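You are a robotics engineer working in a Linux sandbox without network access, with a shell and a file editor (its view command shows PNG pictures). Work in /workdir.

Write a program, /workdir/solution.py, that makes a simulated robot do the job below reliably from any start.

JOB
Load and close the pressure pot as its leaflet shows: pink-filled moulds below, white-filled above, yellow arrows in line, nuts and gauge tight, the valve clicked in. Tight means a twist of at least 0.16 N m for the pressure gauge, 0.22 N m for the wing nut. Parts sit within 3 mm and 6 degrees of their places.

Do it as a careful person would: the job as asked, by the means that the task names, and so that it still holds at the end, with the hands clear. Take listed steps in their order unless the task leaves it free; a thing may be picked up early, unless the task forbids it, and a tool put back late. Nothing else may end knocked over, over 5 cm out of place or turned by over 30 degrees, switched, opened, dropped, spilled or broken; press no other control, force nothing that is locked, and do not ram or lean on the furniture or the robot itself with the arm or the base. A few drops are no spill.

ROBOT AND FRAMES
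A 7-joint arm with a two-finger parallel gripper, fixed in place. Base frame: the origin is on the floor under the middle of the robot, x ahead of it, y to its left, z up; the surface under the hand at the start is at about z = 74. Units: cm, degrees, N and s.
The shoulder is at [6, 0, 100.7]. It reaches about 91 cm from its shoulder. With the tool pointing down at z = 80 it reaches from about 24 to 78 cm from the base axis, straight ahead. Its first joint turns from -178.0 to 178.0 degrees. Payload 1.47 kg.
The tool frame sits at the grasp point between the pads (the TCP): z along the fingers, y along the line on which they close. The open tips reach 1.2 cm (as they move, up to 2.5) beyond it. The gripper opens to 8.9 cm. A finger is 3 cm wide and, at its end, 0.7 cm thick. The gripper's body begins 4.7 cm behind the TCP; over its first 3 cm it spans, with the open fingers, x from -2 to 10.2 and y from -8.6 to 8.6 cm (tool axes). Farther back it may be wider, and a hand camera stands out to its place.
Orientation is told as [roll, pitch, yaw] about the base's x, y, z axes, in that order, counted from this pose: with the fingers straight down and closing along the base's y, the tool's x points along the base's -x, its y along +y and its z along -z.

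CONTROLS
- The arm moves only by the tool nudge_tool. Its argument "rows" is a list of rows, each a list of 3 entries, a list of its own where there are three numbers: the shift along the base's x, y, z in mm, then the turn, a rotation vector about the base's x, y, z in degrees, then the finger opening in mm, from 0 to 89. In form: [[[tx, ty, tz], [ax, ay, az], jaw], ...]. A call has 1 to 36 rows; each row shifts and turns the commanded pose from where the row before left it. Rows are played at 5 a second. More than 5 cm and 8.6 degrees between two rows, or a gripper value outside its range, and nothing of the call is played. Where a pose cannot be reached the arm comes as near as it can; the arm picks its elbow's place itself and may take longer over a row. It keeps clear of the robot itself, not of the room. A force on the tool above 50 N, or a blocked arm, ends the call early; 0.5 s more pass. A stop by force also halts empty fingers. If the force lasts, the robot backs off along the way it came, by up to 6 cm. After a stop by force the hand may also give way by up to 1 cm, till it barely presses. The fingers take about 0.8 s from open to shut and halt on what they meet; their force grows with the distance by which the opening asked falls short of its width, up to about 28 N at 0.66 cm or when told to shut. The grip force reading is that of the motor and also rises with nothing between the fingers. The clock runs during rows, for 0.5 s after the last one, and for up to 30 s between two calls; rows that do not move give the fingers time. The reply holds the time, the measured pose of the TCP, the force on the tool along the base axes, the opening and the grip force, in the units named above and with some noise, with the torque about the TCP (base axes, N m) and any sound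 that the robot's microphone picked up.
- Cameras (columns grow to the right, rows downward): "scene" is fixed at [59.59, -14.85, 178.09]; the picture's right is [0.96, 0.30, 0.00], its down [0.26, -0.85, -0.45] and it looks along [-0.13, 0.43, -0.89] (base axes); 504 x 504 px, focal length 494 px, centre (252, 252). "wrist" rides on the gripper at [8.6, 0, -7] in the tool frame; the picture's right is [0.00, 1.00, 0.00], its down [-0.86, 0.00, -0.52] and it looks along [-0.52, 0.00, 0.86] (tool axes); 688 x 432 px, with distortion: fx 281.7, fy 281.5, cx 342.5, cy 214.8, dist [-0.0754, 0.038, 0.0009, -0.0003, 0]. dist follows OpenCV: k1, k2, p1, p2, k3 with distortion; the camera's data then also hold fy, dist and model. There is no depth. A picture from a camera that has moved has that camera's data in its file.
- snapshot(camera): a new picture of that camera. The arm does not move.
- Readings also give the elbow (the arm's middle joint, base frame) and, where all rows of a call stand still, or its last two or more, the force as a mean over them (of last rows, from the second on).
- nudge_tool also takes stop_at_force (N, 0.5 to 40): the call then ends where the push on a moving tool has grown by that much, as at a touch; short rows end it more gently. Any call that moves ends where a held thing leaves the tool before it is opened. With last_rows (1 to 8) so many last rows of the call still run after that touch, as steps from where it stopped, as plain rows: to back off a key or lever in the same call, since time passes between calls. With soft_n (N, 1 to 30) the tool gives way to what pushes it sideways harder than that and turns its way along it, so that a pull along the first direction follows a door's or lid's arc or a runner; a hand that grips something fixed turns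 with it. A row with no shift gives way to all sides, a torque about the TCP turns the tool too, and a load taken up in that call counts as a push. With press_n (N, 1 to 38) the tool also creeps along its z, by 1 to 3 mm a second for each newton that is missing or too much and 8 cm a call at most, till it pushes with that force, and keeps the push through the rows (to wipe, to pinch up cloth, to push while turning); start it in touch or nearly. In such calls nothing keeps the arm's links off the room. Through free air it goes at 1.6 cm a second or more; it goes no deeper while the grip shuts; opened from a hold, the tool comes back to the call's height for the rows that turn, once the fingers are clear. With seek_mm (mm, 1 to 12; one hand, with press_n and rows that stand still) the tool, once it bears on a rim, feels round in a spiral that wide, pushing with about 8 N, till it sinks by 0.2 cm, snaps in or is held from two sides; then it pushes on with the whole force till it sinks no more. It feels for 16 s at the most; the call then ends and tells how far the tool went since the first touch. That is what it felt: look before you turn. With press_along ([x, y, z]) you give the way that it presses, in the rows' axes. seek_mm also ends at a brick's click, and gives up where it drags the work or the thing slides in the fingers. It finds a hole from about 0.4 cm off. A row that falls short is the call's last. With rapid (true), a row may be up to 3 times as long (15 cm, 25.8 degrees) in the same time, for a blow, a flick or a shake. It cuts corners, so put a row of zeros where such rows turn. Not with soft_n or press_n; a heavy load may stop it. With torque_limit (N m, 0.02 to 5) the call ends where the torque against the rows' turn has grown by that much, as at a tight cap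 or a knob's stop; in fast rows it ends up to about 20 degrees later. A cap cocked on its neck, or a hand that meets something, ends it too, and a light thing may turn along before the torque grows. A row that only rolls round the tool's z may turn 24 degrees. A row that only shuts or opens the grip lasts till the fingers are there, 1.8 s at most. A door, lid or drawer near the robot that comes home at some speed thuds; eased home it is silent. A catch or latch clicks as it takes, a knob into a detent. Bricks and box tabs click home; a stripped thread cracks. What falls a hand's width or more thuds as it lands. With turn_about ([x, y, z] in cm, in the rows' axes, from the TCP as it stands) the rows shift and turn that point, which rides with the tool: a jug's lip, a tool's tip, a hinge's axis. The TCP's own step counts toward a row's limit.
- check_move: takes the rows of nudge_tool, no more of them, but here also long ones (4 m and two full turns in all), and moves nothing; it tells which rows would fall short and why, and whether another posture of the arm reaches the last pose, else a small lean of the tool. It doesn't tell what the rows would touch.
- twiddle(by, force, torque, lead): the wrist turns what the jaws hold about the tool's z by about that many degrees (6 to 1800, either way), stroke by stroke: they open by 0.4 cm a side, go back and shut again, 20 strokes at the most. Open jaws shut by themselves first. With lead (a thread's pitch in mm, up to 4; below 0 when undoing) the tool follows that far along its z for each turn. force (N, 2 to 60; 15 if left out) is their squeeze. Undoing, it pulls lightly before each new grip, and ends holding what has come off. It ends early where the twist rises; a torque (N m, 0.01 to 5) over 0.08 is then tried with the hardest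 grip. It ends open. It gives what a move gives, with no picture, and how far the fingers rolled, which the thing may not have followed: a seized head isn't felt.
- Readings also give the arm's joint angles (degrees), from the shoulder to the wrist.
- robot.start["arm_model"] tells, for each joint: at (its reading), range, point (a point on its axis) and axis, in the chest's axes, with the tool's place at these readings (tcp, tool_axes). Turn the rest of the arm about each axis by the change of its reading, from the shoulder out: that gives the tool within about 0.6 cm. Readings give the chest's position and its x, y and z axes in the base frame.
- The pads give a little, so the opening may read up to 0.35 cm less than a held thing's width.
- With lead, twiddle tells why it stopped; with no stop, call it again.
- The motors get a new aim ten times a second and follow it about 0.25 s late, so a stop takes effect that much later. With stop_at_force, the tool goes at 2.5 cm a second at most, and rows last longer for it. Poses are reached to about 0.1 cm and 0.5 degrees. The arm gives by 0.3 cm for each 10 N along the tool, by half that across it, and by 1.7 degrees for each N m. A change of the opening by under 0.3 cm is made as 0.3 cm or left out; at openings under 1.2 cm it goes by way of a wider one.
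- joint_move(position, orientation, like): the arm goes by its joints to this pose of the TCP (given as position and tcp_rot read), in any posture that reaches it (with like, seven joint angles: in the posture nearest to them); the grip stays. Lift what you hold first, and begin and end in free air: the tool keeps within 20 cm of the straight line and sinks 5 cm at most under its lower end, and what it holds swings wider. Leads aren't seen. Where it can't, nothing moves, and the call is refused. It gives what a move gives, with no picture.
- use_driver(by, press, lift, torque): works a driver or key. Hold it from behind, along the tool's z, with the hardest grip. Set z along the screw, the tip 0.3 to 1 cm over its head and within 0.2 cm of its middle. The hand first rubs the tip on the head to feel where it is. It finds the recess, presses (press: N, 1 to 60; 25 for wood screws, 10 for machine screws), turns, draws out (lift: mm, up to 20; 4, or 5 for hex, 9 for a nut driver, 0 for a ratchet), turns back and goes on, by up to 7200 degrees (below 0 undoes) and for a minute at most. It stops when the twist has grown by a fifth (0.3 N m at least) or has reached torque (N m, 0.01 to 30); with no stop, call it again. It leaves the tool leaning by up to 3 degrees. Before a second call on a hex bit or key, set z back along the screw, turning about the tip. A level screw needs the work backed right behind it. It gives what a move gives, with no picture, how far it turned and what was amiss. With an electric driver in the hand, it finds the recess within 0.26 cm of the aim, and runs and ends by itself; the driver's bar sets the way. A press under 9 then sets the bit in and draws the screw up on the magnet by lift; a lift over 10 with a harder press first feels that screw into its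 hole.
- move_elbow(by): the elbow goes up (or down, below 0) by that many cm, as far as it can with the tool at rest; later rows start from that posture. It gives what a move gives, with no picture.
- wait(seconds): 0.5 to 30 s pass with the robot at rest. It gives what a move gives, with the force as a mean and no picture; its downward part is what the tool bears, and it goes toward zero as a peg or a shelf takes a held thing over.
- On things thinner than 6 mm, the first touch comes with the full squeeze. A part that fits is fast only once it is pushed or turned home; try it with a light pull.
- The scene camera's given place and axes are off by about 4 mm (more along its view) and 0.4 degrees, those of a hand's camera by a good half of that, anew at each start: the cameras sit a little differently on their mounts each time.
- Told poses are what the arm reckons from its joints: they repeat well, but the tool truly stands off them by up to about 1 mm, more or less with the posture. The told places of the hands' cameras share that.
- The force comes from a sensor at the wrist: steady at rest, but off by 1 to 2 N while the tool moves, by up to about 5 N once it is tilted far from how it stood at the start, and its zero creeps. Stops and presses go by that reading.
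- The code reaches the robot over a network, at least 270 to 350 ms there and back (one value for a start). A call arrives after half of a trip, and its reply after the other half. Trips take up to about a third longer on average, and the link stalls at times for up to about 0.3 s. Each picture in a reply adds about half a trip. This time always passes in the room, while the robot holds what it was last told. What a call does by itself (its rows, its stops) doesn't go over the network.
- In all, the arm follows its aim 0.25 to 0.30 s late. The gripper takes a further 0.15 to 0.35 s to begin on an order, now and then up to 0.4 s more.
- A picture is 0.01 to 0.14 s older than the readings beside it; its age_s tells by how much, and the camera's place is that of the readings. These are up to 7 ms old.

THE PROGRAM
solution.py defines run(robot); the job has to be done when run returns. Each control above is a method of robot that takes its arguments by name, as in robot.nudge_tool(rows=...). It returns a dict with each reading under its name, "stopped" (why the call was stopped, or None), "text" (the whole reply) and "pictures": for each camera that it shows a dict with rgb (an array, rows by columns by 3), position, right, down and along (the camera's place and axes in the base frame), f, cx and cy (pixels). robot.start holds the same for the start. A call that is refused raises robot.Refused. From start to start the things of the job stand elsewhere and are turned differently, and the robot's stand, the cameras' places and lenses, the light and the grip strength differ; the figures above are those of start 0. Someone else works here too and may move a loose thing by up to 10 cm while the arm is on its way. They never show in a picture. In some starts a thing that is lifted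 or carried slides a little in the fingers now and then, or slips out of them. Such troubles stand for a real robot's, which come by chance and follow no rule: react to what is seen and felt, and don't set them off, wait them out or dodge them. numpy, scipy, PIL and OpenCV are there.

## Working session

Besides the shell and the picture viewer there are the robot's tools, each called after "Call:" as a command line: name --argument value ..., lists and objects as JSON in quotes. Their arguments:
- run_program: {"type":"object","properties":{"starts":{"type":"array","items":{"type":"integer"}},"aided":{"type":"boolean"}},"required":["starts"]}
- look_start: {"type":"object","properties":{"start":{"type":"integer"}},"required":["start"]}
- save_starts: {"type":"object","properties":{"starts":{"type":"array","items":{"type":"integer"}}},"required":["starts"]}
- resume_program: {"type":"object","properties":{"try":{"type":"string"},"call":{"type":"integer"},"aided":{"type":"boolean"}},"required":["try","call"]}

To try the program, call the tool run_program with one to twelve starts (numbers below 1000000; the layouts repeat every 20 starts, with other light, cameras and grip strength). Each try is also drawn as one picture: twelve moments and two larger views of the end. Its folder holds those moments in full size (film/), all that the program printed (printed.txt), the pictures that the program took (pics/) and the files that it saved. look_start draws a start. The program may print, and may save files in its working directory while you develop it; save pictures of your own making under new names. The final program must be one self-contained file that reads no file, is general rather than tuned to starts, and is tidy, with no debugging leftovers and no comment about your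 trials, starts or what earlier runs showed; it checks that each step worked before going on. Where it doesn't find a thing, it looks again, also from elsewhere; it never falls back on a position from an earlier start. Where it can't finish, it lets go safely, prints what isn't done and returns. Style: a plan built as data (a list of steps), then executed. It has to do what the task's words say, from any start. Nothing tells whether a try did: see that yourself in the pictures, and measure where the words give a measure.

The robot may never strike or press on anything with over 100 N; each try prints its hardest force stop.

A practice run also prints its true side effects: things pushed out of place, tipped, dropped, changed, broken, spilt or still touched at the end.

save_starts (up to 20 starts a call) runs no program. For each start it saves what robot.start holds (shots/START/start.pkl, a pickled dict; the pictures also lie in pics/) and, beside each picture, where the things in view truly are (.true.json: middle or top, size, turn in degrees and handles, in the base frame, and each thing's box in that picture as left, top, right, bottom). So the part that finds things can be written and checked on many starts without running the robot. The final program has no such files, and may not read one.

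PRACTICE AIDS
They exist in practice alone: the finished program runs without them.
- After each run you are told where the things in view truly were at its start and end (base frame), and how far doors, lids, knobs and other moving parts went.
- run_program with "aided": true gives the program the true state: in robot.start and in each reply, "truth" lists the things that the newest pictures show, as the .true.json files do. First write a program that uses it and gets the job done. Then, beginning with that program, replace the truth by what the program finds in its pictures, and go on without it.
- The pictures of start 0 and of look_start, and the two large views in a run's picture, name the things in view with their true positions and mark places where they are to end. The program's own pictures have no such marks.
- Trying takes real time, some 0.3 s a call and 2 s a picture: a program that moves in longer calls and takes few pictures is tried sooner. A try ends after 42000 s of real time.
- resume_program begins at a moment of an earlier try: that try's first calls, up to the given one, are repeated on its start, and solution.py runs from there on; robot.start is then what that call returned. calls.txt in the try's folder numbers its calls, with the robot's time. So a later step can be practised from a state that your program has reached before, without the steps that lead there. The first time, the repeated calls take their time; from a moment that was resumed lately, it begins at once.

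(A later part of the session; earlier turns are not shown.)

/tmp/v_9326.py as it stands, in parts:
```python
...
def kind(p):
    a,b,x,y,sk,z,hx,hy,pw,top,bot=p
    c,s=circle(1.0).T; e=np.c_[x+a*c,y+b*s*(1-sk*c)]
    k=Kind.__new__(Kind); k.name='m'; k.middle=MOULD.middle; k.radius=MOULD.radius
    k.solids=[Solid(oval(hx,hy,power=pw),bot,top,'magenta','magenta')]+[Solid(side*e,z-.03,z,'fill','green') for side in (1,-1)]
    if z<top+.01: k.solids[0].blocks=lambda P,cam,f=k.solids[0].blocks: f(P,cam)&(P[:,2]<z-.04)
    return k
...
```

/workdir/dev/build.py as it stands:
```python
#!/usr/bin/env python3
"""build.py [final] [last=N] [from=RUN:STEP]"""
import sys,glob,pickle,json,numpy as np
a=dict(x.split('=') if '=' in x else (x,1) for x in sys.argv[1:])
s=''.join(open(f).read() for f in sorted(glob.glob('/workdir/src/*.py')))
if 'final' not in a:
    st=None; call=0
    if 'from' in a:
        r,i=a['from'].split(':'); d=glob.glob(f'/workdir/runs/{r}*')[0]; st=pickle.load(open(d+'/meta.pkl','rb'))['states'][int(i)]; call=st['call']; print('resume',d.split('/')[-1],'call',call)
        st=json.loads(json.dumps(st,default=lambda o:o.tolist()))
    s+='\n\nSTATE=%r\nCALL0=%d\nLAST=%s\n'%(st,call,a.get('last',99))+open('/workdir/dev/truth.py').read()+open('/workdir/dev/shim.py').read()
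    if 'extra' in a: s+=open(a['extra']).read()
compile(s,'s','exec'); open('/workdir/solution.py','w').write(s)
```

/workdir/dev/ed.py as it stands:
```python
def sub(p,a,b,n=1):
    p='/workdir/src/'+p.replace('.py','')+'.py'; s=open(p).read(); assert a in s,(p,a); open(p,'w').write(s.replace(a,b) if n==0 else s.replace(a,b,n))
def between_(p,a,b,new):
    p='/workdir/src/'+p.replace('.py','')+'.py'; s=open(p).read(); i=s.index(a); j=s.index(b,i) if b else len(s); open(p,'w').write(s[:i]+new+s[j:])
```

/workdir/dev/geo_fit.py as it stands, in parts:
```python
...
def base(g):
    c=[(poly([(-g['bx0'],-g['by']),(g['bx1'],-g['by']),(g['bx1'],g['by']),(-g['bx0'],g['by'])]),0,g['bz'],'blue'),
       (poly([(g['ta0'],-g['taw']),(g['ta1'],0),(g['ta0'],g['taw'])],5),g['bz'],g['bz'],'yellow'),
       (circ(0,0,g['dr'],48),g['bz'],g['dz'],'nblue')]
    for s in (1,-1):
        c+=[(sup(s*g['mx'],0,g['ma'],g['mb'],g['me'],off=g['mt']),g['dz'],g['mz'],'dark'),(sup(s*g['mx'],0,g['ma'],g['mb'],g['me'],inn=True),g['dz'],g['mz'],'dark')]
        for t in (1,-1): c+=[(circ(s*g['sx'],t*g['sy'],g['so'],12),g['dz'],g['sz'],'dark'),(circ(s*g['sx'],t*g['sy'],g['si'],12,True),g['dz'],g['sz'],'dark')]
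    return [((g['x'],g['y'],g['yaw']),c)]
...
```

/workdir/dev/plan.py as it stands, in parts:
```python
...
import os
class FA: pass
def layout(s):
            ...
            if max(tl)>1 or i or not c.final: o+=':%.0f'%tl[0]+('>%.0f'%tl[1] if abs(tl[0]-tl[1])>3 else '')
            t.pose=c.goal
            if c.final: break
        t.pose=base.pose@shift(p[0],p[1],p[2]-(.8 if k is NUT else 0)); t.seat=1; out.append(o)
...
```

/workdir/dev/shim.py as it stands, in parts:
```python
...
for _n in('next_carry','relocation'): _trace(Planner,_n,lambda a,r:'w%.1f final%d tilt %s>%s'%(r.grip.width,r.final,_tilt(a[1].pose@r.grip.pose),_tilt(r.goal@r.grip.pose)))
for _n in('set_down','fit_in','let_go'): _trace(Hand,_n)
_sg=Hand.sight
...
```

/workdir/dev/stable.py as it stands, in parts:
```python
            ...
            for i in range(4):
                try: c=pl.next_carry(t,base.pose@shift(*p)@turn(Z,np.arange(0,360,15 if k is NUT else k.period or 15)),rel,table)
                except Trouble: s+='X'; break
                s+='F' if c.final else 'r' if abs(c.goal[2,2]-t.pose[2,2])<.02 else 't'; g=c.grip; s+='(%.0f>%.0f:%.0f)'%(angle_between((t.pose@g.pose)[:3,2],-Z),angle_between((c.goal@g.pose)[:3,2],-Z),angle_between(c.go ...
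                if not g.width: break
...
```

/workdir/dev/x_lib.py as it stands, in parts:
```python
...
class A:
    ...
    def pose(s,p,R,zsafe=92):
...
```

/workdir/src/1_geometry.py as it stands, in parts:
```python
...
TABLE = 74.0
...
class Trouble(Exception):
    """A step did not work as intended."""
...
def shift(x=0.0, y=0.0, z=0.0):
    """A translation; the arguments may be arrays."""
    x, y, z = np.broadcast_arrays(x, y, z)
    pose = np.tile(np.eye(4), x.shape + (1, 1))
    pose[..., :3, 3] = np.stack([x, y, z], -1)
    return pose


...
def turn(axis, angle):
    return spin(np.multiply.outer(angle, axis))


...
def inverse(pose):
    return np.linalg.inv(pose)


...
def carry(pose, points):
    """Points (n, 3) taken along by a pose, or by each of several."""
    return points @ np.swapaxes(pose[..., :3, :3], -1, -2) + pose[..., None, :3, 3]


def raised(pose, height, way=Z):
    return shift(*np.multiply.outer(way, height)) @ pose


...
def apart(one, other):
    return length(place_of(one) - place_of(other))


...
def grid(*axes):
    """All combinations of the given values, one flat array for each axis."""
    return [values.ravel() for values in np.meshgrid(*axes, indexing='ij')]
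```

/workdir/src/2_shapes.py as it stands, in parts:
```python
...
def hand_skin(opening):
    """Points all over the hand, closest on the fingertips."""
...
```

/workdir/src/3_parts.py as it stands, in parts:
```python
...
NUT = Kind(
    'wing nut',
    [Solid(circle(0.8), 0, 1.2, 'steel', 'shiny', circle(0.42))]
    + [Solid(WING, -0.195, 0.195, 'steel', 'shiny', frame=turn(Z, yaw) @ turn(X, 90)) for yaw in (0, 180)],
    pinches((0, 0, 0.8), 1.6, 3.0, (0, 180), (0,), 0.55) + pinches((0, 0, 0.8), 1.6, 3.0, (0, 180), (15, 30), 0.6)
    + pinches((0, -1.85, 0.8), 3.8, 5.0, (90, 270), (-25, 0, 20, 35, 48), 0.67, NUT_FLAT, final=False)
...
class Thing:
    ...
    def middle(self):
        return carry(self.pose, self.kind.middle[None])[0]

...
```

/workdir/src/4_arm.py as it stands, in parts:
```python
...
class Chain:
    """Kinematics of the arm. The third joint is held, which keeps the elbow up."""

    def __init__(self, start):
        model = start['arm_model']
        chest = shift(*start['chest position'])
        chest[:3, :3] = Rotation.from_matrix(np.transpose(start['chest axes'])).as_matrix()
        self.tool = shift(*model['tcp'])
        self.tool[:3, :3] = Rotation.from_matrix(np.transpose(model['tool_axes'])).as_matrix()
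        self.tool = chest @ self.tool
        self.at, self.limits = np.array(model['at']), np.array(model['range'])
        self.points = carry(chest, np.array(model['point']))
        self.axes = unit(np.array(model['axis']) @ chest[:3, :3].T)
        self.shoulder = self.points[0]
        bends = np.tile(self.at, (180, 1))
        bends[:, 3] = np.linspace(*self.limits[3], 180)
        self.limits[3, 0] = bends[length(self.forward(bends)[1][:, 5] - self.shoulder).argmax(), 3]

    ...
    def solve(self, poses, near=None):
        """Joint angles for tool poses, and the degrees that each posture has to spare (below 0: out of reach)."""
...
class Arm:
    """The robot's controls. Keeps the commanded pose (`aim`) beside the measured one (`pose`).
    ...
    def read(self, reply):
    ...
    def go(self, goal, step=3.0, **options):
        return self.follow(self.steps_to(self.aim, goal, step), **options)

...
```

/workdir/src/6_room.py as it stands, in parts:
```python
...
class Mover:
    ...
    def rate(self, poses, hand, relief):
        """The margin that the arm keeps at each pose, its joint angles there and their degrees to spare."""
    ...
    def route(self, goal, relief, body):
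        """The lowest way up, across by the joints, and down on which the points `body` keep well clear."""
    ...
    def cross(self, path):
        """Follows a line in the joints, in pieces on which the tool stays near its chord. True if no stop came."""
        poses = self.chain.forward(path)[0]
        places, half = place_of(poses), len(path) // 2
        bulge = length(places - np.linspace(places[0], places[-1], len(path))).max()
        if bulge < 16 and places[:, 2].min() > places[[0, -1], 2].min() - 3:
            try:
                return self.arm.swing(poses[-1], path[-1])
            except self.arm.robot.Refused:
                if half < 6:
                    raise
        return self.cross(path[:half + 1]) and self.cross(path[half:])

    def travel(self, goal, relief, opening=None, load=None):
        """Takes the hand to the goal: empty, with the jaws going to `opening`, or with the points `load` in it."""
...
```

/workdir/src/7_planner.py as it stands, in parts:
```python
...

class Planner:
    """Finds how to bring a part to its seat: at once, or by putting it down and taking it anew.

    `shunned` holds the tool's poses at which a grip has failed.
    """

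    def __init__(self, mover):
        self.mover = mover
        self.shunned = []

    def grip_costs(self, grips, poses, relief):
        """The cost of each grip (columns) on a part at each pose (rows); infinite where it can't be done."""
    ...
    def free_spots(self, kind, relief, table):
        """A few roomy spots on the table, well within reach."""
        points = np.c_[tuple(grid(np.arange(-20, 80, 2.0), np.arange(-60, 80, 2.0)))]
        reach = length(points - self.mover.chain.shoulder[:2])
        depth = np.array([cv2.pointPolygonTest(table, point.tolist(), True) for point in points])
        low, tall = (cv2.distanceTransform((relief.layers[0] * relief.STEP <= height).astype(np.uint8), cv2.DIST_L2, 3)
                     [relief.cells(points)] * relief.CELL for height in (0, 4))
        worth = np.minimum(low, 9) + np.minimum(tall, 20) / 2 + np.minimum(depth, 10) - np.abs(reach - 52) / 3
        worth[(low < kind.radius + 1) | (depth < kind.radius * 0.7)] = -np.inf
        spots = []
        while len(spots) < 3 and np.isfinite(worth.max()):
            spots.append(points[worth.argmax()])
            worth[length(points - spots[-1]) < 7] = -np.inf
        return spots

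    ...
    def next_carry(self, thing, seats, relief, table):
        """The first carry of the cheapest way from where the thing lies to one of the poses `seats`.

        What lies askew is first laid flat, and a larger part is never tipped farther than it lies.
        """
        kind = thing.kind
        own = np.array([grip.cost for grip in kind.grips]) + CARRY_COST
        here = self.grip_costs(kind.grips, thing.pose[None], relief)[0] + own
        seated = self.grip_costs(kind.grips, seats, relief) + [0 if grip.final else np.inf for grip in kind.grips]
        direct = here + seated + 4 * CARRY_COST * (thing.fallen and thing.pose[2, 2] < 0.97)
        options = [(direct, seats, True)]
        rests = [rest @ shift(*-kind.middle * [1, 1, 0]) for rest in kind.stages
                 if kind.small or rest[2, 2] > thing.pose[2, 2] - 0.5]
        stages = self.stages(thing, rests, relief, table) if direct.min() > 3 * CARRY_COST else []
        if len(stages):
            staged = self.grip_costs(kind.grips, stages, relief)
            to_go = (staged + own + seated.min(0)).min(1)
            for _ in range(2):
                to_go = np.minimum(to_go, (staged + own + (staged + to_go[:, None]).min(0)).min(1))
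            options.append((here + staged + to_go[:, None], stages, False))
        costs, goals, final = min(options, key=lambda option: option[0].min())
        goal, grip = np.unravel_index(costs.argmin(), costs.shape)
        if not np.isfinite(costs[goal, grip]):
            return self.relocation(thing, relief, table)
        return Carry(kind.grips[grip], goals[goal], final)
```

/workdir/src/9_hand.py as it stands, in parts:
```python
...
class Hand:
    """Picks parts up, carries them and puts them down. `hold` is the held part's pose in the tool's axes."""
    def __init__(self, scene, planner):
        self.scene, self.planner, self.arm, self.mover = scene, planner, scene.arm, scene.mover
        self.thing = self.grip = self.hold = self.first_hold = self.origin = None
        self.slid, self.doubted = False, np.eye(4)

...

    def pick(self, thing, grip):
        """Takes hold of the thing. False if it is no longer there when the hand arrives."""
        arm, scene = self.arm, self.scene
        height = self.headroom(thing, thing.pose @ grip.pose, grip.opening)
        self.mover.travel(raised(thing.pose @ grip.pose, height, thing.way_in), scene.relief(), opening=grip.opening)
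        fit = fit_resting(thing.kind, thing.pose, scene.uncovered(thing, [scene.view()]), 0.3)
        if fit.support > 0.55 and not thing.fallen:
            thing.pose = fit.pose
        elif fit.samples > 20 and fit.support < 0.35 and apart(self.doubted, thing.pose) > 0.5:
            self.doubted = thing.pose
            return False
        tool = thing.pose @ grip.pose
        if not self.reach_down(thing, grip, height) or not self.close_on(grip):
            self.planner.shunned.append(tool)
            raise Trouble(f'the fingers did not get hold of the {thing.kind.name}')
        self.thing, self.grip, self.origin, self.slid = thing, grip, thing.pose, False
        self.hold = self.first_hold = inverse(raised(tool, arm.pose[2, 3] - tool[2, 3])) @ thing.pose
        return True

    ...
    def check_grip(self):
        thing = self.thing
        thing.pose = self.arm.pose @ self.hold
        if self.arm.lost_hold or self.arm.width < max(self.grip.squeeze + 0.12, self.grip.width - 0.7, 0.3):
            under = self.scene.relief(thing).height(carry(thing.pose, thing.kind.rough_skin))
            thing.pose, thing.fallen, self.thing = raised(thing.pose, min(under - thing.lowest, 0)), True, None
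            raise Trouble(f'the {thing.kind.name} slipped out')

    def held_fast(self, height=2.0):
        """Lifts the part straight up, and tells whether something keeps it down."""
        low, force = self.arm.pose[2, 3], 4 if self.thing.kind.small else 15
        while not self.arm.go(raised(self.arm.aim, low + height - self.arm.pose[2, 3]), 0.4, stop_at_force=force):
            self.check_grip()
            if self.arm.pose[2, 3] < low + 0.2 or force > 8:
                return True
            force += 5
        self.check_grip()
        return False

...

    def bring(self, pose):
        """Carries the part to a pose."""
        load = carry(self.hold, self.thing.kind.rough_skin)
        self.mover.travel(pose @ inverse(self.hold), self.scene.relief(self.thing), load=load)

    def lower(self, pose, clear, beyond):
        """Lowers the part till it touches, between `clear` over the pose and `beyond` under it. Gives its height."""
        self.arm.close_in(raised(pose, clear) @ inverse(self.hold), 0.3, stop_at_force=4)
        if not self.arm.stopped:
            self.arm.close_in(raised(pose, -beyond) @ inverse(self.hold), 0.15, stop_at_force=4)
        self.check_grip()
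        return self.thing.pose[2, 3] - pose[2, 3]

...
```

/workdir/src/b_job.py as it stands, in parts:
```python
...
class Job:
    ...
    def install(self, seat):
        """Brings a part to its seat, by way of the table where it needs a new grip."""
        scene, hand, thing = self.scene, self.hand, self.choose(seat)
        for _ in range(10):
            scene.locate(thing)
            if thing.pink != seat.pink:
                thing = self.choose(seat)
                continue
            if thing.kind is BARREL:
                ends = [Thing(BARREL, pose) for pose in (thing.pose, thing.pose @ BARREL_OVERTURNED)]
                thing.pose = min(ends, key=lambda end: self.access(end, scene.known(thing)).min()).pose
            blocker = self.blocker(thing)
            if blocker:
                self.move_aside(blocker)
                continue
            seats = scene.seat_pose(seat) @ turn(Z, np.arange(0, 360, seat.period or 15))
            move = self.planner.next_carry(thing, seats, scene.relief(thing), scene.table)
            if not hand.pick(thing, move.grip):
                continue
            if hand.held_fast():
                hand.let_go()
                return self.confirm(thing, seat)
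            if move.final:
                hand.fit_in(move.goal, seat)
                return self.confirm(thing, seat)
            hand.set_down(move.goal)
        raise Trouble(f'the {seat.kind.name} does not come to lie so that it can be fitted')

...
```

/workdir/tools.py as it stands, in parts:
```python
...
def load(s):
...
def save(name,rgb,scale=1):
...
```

View /workdir/view/a.png

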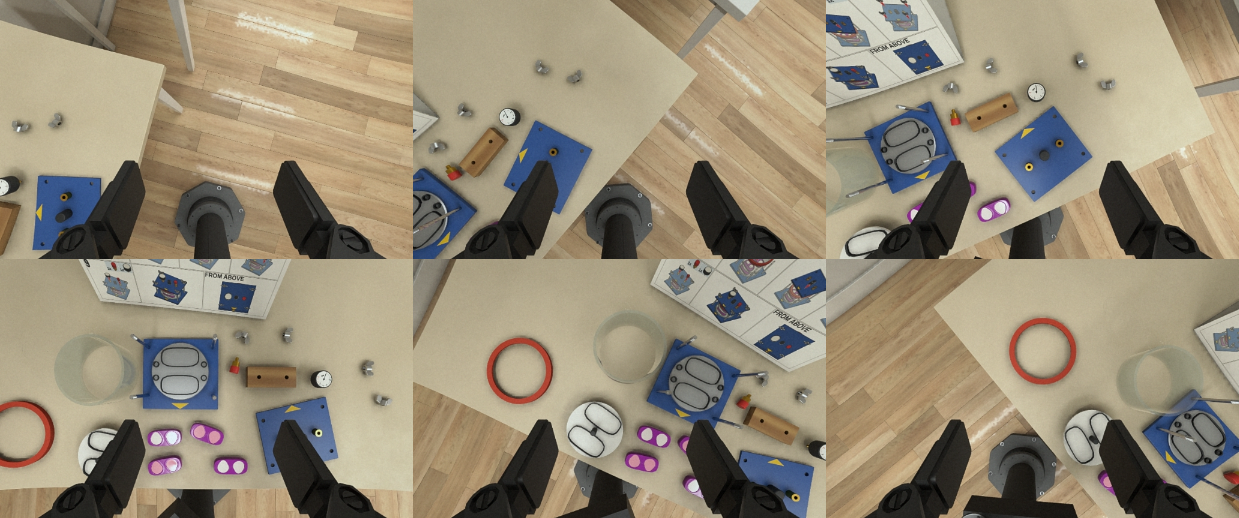

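```bash
cd /workdir && dev/v <<'E'
p=T.load(10)['pictures']['scene']
def bp(u,v,z):
    d=np.array(p['along'])+(u-p['cx'])/p['f']*np.array(p['right'])+(v-p['cy'])/p['f']*np.array(p['down']); o=np.array(p['position']); return (o+d*(z-o[2])/d[2]).round(1)
print(bp(414,450,74),bp(370,320,74),bp(500,315,74),bp(390,470,0))
ims=[cv2.resize(T.load(s)['pictures']['scene']['rgb'],(310,310)) for s in (10,2,6,11,18,0,3,12)]
T.save('a.png',np.vstack([np.hstack(ims[:4]),np.hstack(ims[4:])]))
E
```

```text
[-8.6 19.8 74. ] [16.9 22.4 74. ] [17.6 -3.  74. ] [17.2  4.6  0. ]
```

View /workdir/view/a.png

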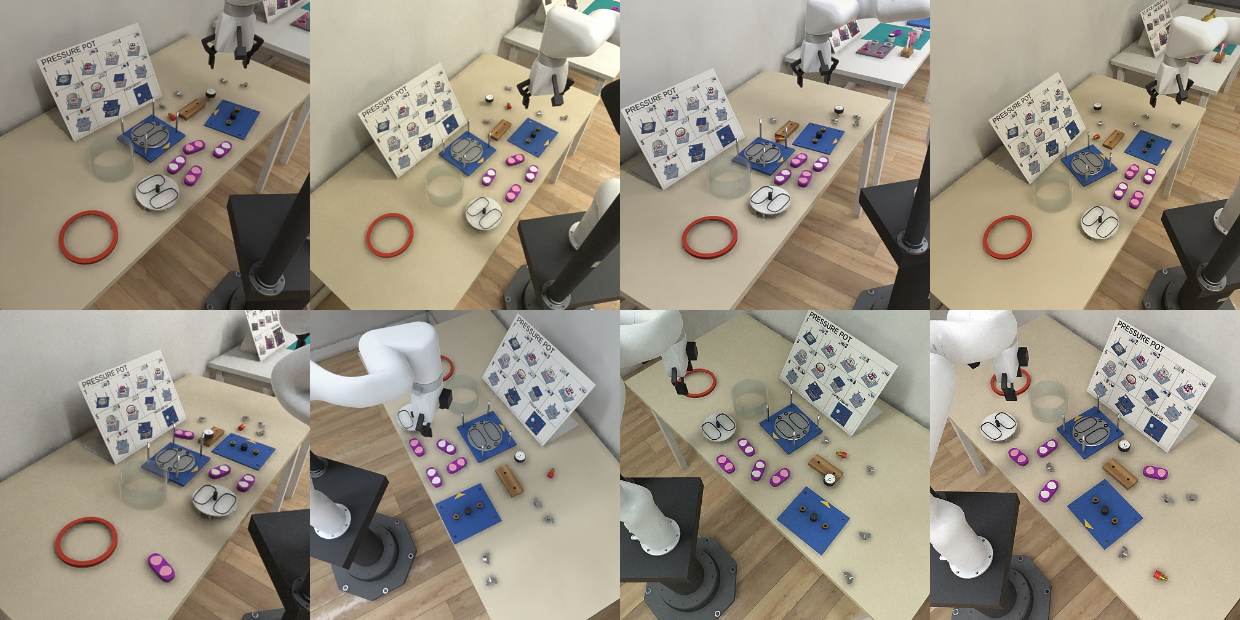

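```bash
cd /workdir && python3 - <<'E'
exec(open('dev/ed.py').read())
sub('4_arm','''    """Kinematics of the arm. The third joint is held, which keeps the elbow up."""
''','''    """Kinematics of the arm. The third joint is held, which keeps the elbow up.

    The first joint is kept from turning far back, where the stand has a mast.
    """
''')
sub('4_arm',"        self.shoulder = self.points[0]\n","        self.shoulder = self.points[0]\n        self.limits[0] = np.clip(self.limits[0], -108, 108)\n")
sub('6_room',"""                if half < 6:
                    raise
""","""                if half < 6:
                    return self.arm.go(poses[-1], stop_at_force=12)
""")
sub('6_room','''"""Follows a line in the joints, in pieces on which the tool stays near its chord. True if no stop came."""''',
'''"""Follows a line in the joints, in pieces on which the tool stays near its chord. True if no stop came.

        A short piece that the robot refuses is gone by rows instead, for which it picks the posture itself.
        """''')
sub('7_planner',"class Planner:",'''def inland(table, points):
    """How far points lie inside the table's outline, counted up to where nothing that falls would roll off."""
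    return np.minimum([cv2.pointPolygonTest(table, point[:2].tolist(), True) for point in points], 15.0)


class Planner:''')
sub('7_planner',"        depth = np.array([cv2.pointPolygonTest(table, point.tolist(), True) for point in points])\n","        depth = inland(table, points)\n")
sub('7_planner',"np.minimum(depth, 10) - np.abs","depth - np.abs")
sub('7_planner',"options.append((here + staged + to_go[:, None], stages, False))","options.append((here + staged + (to_go + apart(stages, thing.pose) / 50)[:, None], stages, False))")
sub('7_planner',"`shunned` holds the tool's poses at which a grip has failed.","`shunned` holds the tool's poses at which taking or placing a part has failed.")
sub('9_hand',"self.thing = self.grip = self.hold = self.first_hold = self.origin = None","self.thing = self.grip = self.goal = self.hold = self.first_hold = self.origin = None")
sub('9_hand','''    def pick(self, thing, grip):
        """Takes hold of the thing. False if it is no longer there when the hand arrives."""
        arm, scene = self.arm, self.scene
''','''    def pick(self, thing, move):
        """Takes hold of the thing for a carry. False if it is no longer there when the hand arrives."""
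        arm, scene, grip = self.arm, self.scene, move.grip
        self.planner.shunned.append(thing.pose @ grip.pose)
''')
sub('9_hand',"""            self.planner.shunned.append(tool)
            raise Trouble(f'the fingers did not get hold of the {thing.kind.name}')
        self.thing, self.grip, self.origin, self.slid = thing, grip, thing.pose, False
""","""            raise Trouble(f'the fingers did not get hold of the {thing.kind.name}')
        self.planner.shunned.pop()
        self.thing, self.grip, self.goal, self.origin, self.slid = thing, grip, move.goal, thing.pose, False
""")
sub('9_hand',"""            return
        self.check_grip()
        try:
""","""            return
        self.check_grip()
        self.planner.shunned.append(self.goal @ self.grip.pose)
        try:
""")
between_('9_hand',"    def bring(self, pose):","    def lower(",'''    def draw_in(self, body, relief):
        """Takes the part low over the table away from the edge, as far as the way is free and this is worth it."""
        angles, lengths = grid(np.arange(0, 360, 20), np.arange(17.0))
        offsets = turn(Z, angles)[:, :3, 0] * lengths[:, None] + Z
        poses = shift(*offsets.T) @ self.arm.aim
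        free = np.logical_and.accumulate(self.mover.rate(poses, body, relief)[0].reshape(-1, 17) >= 0.7, 1).ravel()
        best = np.where(free, inland(self.scene.table, self.thing.middle + offsets) - 0.4 * lengths, -np.inf).argmax()
        if lengths[best] > 2 and self.arm.go(poses[0]):
            self.arm.go(poses[best], 1.0, stop_at_force=8)
        self.check_grip()

    def bring(self, pose):
        """Carries the part to a pose."""
        load, relief = carry(self.hold, self.thing.kind.rough_skin), self.scene.relief(self.thing)
        if self.thing.lowest < TABLE + 4:
            self.draw_in(np.vstack([hand_skin(round(self.arm.width, 1)), load]), relief)
        self.mover.travel(pose @ inverse(self.hold), relief, load=load)

''')
sub('b_job',"hand.pick(thing, move.grip)","hand.pick(thing, move)",0)
s=open('dev/shim.py').read().replace("for _n in('set_down','fit_in','let_go')","for _n in('set_down','fit_in','let_go','draw_in')"); open('dev/shim.py','w').write(s)
E
grep -n "pick(" dev/*.py src/*.py | cut -c1-120; cat dev/truth.py | head -30; sed -i 's/|let_go\\|/|let_go\\|draw_in\\|/' dev/lg
```

```text
src/9_hand.py:20:    def pick(self, thing, move):
src/b_job.py:56:            if not hand.pick(thing, move):
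src/b_job.py:100:        if self.hand.pick(thing, move):
KIND_OF={'pressure pot base':BASE,'pink-filled mould':MOULD,'white-filled mould':MOULD,'pot shelf':SHELF,'pot barrel':BARREL,'pot seal':SEAL,'pot lid':LID,'wing nut':NUT,'air valve':VALVE,'pressure gauge':GAUGE,'drilled block':BLOCK}
def true_thing(t):
    k=KIND_OF[t['name']]
    if k is BLOCK: R=turn(Z,t['yaw'])
    elif k in (NUT,VALVE,GAUGE): R=turn(Z,t['yaw'])@turn(X,t['tilt'])
    else: R=turn(Z,t['yaw']-90)
    return Thing(k,shift(*t['centre'])@R@shift(*-k.middle))
```

```bash
cd /workdir && python3 - <<'E'
s=open('dev/plan.py').read()
s=s.replace("            t.pose=c.goal\n","""            a.aim=raised(t.pose@c.grip.pose,2); a.width=c.grip.width; a.joints=a.chain.solve(a.aim[None])[0][0]; h=Hand.__new__(Hand); h.arm,h.mover,h.thing,h.check_grip=a,pl.mover,t,lambda:0; h.scene=FA(); h.scene.table=table
            t.pose=raised(t.pose,2); hold=inverse(c.grip.pose); body=np.vstack([hand_skin(round(a.width,1)),carry(hold,k.rough_skin)]); d0=inland(table,t.middle[None])[0]; h.draw_in(body,rel); t.pose=a.aim@hold; d1=inland(table,t.middle[None])[0]
            if d0<12: o+='[%.0f>%.0f]'%(d0,d1)
            a.joints=a.chain.solve(a.aim[None])[0][0]
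            try: pl.mover.route(raised(c.goal,1.5)@c.grip.pose,rel,body)
            except Trouble as e: o+=' !!'+str(e)
            t.pose=c.goal
            if not c.final and SPOT: o+='@(%.0f,%.0f|%.0f)'%(*t.middle[:2],inland(table,t.middle[None])[0])
""").replace("class FA: pass","SPOT=globals().get('SPOT',0)\nclass FA:\n    steps_to=Arm.steps_to\n    def go(s,p,*a,**k): s.aim=p; return True")
open('dev/plan.py','w').write(s)
E
(echo "STARTS=range(0,20); SPOT=1"; cat dev/plan.py) | dev/v
```

```text
0 9s m[2>15] m s[3>14] m[4>15] m b s[8>8] l[9>15] w:0[1>12]@(59,17|15):62>28@(58,18|15):15 w:20[6>15]@(59,17|15):62>28@(58,18|15):0 w:0[5>15]@(60,11|11):62>28[11>15]@(60,10|10):0[10>15] w:20[2>15]@(60,10|10):62>28[10>15]@(60,10|10):0[10>15] v:53>38[1>15] g[9>15]
1 7s m[3>15] m[10>14] s[4>9] m[2>14] m[10>14] b s[8>8] l[8>15] w:62>28[1>11]@(48,40|15):0 w:0[11>15]@(47,47|14):62>28@(48,48|14):0 w:0@(47,47|14):62>28@(48,48|14):0 w:0[1>15]@(47,47|14):62>28@(48,48|14):0 v:53>38[10>15] g[2>14]
2 7s m[2>15] m[11>15] s[2>13] m[2>15] m b s[8>8] l[10>15] w:0[1>12]@(60,7|14):62>28@(60,8|15):0 w:62>28[7>15]@(66,4|14):0 w:50[1>12]@(66,5|15):62>28@(66,4|14):0 w:0[10>15]@(65,4|15):62>28@(66,4|14):0 v:53>38[11>15] g:30[2>15]
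3 7s m[2>15] m[12>15] s[6>15] m[8>15] m b s[8>8] l[9>12] w:0[2>14]@(59,8|12):62>28@(60,8|13):0 w:20[1>13]@(59,8|12):62>28@(60,8|13):0 w:10[10>15]@(59,8|12):62>28@(60,8|13):0 w:62>28[1>10]@(60,8|13):0 v:46[8>15] g
4 6s m[2>15] m[10>15] s[9>15] m[2>15] m[10>15] b s[8>15] l[8>15] w:62>28[6>15]@(50,-6|15):0 w:62>28@(50,-8|15):0 w:62>28[1>13]@(50,-8|15):0 w:62>28[6>15]@(58,-4|15):0 v:53>38[2>15] g[2>15]
5 7s m[2>15] m[10>14] s[3>12] m[2>15] m[11>15] b s[8>8] l[9>15] w:0@(55,16|15):62>28@(56,16|14):0 w:0[1>12]@(55,16|15):62>28@(56,16|14):0 w:62>28[8>15]@(56,16|14):0 w:62>28[4>15]@(56,16|14):0 v:53>38[2>15] g[2>15]
6 9s m[2>15] m[10>14] s[3>6] m[2>13] m[9>12] b s[8>8] l[10>15] w:62>28[8>12]@(56,22|12):0 w:20[2>15]@(51,27|13):62>28@(50,28|13):0 w:0[1>4]@(55,21|11):62>28[11>14]@(56,22|12):0 w:0[1>10]@(55,21|11):62>28[11>14]@(56,22|12):0 v:20@(50,28|13):53>38 g[2>10]
7 7s m[3>15] m s[6>13] m[4>15] m[12>15] b[9>15] s[8>8] l w:0[1>12]@(63,14|14):62>28@(64,14|14):15 w:62>28[9>15]@(64,14|14):0 w:0[10>15]@(65,12|14):62>28@(66,12|14):15 w:62>28[7>11]@(66,12|14):0 v:53>38[1>15] g:30[2>15]
8 7s m[2>15] m s[4>15] m[2>15] m b s[8>15] l[8>15] w:62>28[4>15]@(60,12|12):0 w:0[9>15]@(61,14|14):62>28@(62,14|15):15 w:62>28[1>15]@(62,14|15):0 w:0[1>13]@(61,14|14):62>28@(62,14|15):15 v:20[1>15]@(60,14|14):52>38 g[11>15]Traceback (most recent call last):
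  File "/tmp/v_12250.py", line 25, in <module>
    c=pl.next_carry(t,base.pose@shift(*p)@turn(Z,np.arange(0,360,15 if k is NUT else k.period or 15)),rel,table)
  File "/workdir/src/7_planner.py", line 117, in next_carry
    return self.relocation(thing, relief, table)
           ~~~~~~~~~~~~~~~^^^^^^^^^^^^^^^^^^^^^^
  File "/workdir/src/7_planner.py", line 91, in relocation
    raise Trouble(f'there is no way to take hold of the {kind.name}')
src.Trouble: there is no way to take hold of the valve
```

```bash
cd /workdir && python3 - <<'E'
exec(open('dev/ed.py').read())
sub('9_hand',"        if self.thing.lowest < TABLE + 4:\n","        if self.thing.lowest < TABLE + 4 and inland(self.scene.table, [self.thing.middle])[0] < 10:\n")
s=open('dev/plan.py').read()
s=s.replace("            c=pl.next_carry(t,base.pose@shift(*p)@turn(Z,np.arange(0,360,15 if k is NUT else k.period or 15)),rel,table)\n","            try: c=pl.next_carry(t,base.pose@shift(*p)@turn(Z,np.arange(0,360,15 if k is NUT else k.period or 15)),rel,table)\n            except Trouble: o+=' NOWAY'; break\n").replace("h.draw_in(body,rel);","d0<10 and h.draw_in(body,rel);").replace("if d0<12","if d0<10 and d1<12")
open('dev/plan.py','w').write(s)
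E
(echo "STARTS=range(9,20); SPOT=1"; cat dev/plan.py) | dev/v
```

```text
9 10s m m s[8>11] m m b s[8>8] l w:62>28@(58,12|14):0 w:62>28@(58,12|14):0 w:0@(58,11|14):62>28@(58,12|14):0 w:50@(58,12|14):62>28@(58,12|14):0 v NOWAY g
10 7s m m s[5>11] m m b s[8>8] l[8>8] w:0@(57,15|11):62>28@(56,16|12):0 w:0@(57,15|11):62>28@(56,16|12):0 w:20[2>10]@(57,15|11):62>28@(56,16|12):0 w:0@(55,16|11):62>28@(56,16|12):0 v:35@(54,16|10):52>38 g
11 7s m m s m m b s[8>8] l w:0[2>12]@(56,15|12):62>28@(56,16|13):0 w:62>28@(56,16|13):0 w:62>28@(52,22|15):0 w:0@(59,14|13):62>28@(60,14|14):0 v:53>38 g:30
12 7s m m s[3>9] m m b s l w:0@(57,13|14):62>28@(56,14|15):0 w:0@(57,13|14):62>28@(56,14|15):0 w:0@(57,13|14):62>28@(56,14|15):0 w:0@(57,13|14):62>28@(56,14|15):0 v:53>38[1>11] g
13 9s m m:20@(66,30|15):0 s[3>11] m m b s l[8>8] w:62>28[1>12]@(30,46|11):0 w:0@(30,61|15):62>28@(30,62|15):15 w:20@(30,62|15):0@(30,61|15):62>28@(30,62|15):15 w:0@(61,16|14):62>28@(62,16|14):0 v:53>38 g:2@(57,21|14):58>32
14 7s m m s m m b s[8>8] l w:62>28@(64,14|15):0 w:0@(58,17|14):62>28@(58,18|14):0 w:20@(58,17|14):62>28@(58,18|14):0 w:0@(63,14|14):62>28@(64,14|15):0 v:53>38 g:30
15 7s m m s[5>11] m m b s[8>8] l w:0[1>6]@(63,16|15):62>28@(64,16|15):0 w:20@(58,19|14):62>28@(58,20|15):0 w:62>28@(64,16|15):0 w:20@(58,19|14):62>28@(58,20|15):0 v:20[1>7]@(62,16|15):52>38 g
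16 7s m m s[4>11] m m b s[8>8] l w:62>28@(52,20|15):0 w:0@(53,19|14):62>28@(52,20|15):15 w:0@(53,19|14):62>28@(52,20|15):0 w:0@(51,19|15):62>28@(52,20|15):0 v:53>38[1>11] g
17 6s m m s m m b s:20[8>8] l w:62>28@(46,-8|14):0 w:0@(46,-9|14):62>28@(46,-8|14):0 w:62>28@(50,-12|15):0 w:62>28@(50,-14|14):0 v:53>38 g
18 6s m m[8>10] s m m b s l[10>10] w:62>28@(22,48|15):0 w:62>28@(22,48|15):0 w:0@(17,52|15):62>28@(22,48|15):0 w:62>28[1>11]@(22,48|15):0 v:53>38 g
19 6s m m s m m b s[8>8] l w:0@(57,15|15):62>28@(56,16|15):0 w:62>28@(56,16|15):0 w:0@(57,15|15):62>28@(56,16|15):0 w:62>28[1>8]@(56,16|15):0 v:46 g
```

```bash
cd /workdir && python3 - <<'E'
exec(open('dev/ed.py').read())
sub('9_hand',"""        if self.thing.lowest < TABLE + 4 and inland(self.scene.table, [self.thing.middle])[0] < 10:
            self.draw_in(""","""        for _ in range(2):
            if self.thing.lowest < TABLE + 4 and inland(self.scene.table, [self.thing.middle])[0] < 10:
                self.draw_in(""")
s=open('dev/plan.py').read().replace("d0<10 and h.draw_in(body,rel); t.pose=a.aim@hold;","d0<10 and h.draw_in(body,rel); t.pose=a.aim@hold; inland(table,[t.middle])[0]<10 and h.draw_in(body,rel); t.pose=a.aim@hold;")
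open('dev/plan.py','w').write(s)
E
(echo "STARTS=[6,15,19]"; cat dev/plan.py) | dev/v; python3 dev/build.py; awk 'length>120{print FILENAME":"FNR":"$0}' src/*.py; rm -rf runs/02[0-7]_*/pics; df -h /workdir | tail -1
```

```text
6 8s m m s[3>6] m m[9>12] b s[8>8] l w:62>28:0 w:20:62>28:0 w:0[1>9]:62>28:0 w:0[1>10]:62>28:0 v:20:53>38 g[2>10]
15 7s m m s[5>11] m m b s[8>8] l w:0[1>10]:62>28:0 w:20:62>28:0 w:62>28:0 w:20:62>28:0 v:20[1>7]:52>38 g
19 6s m m s m m b s[8>8] l w:0:62>28:0 w:62>28:0 w:0:62>28:0 w:62>28[1>8]:0 v:46 g
/dev/vda        252G  4.4G   77G   6% /
```

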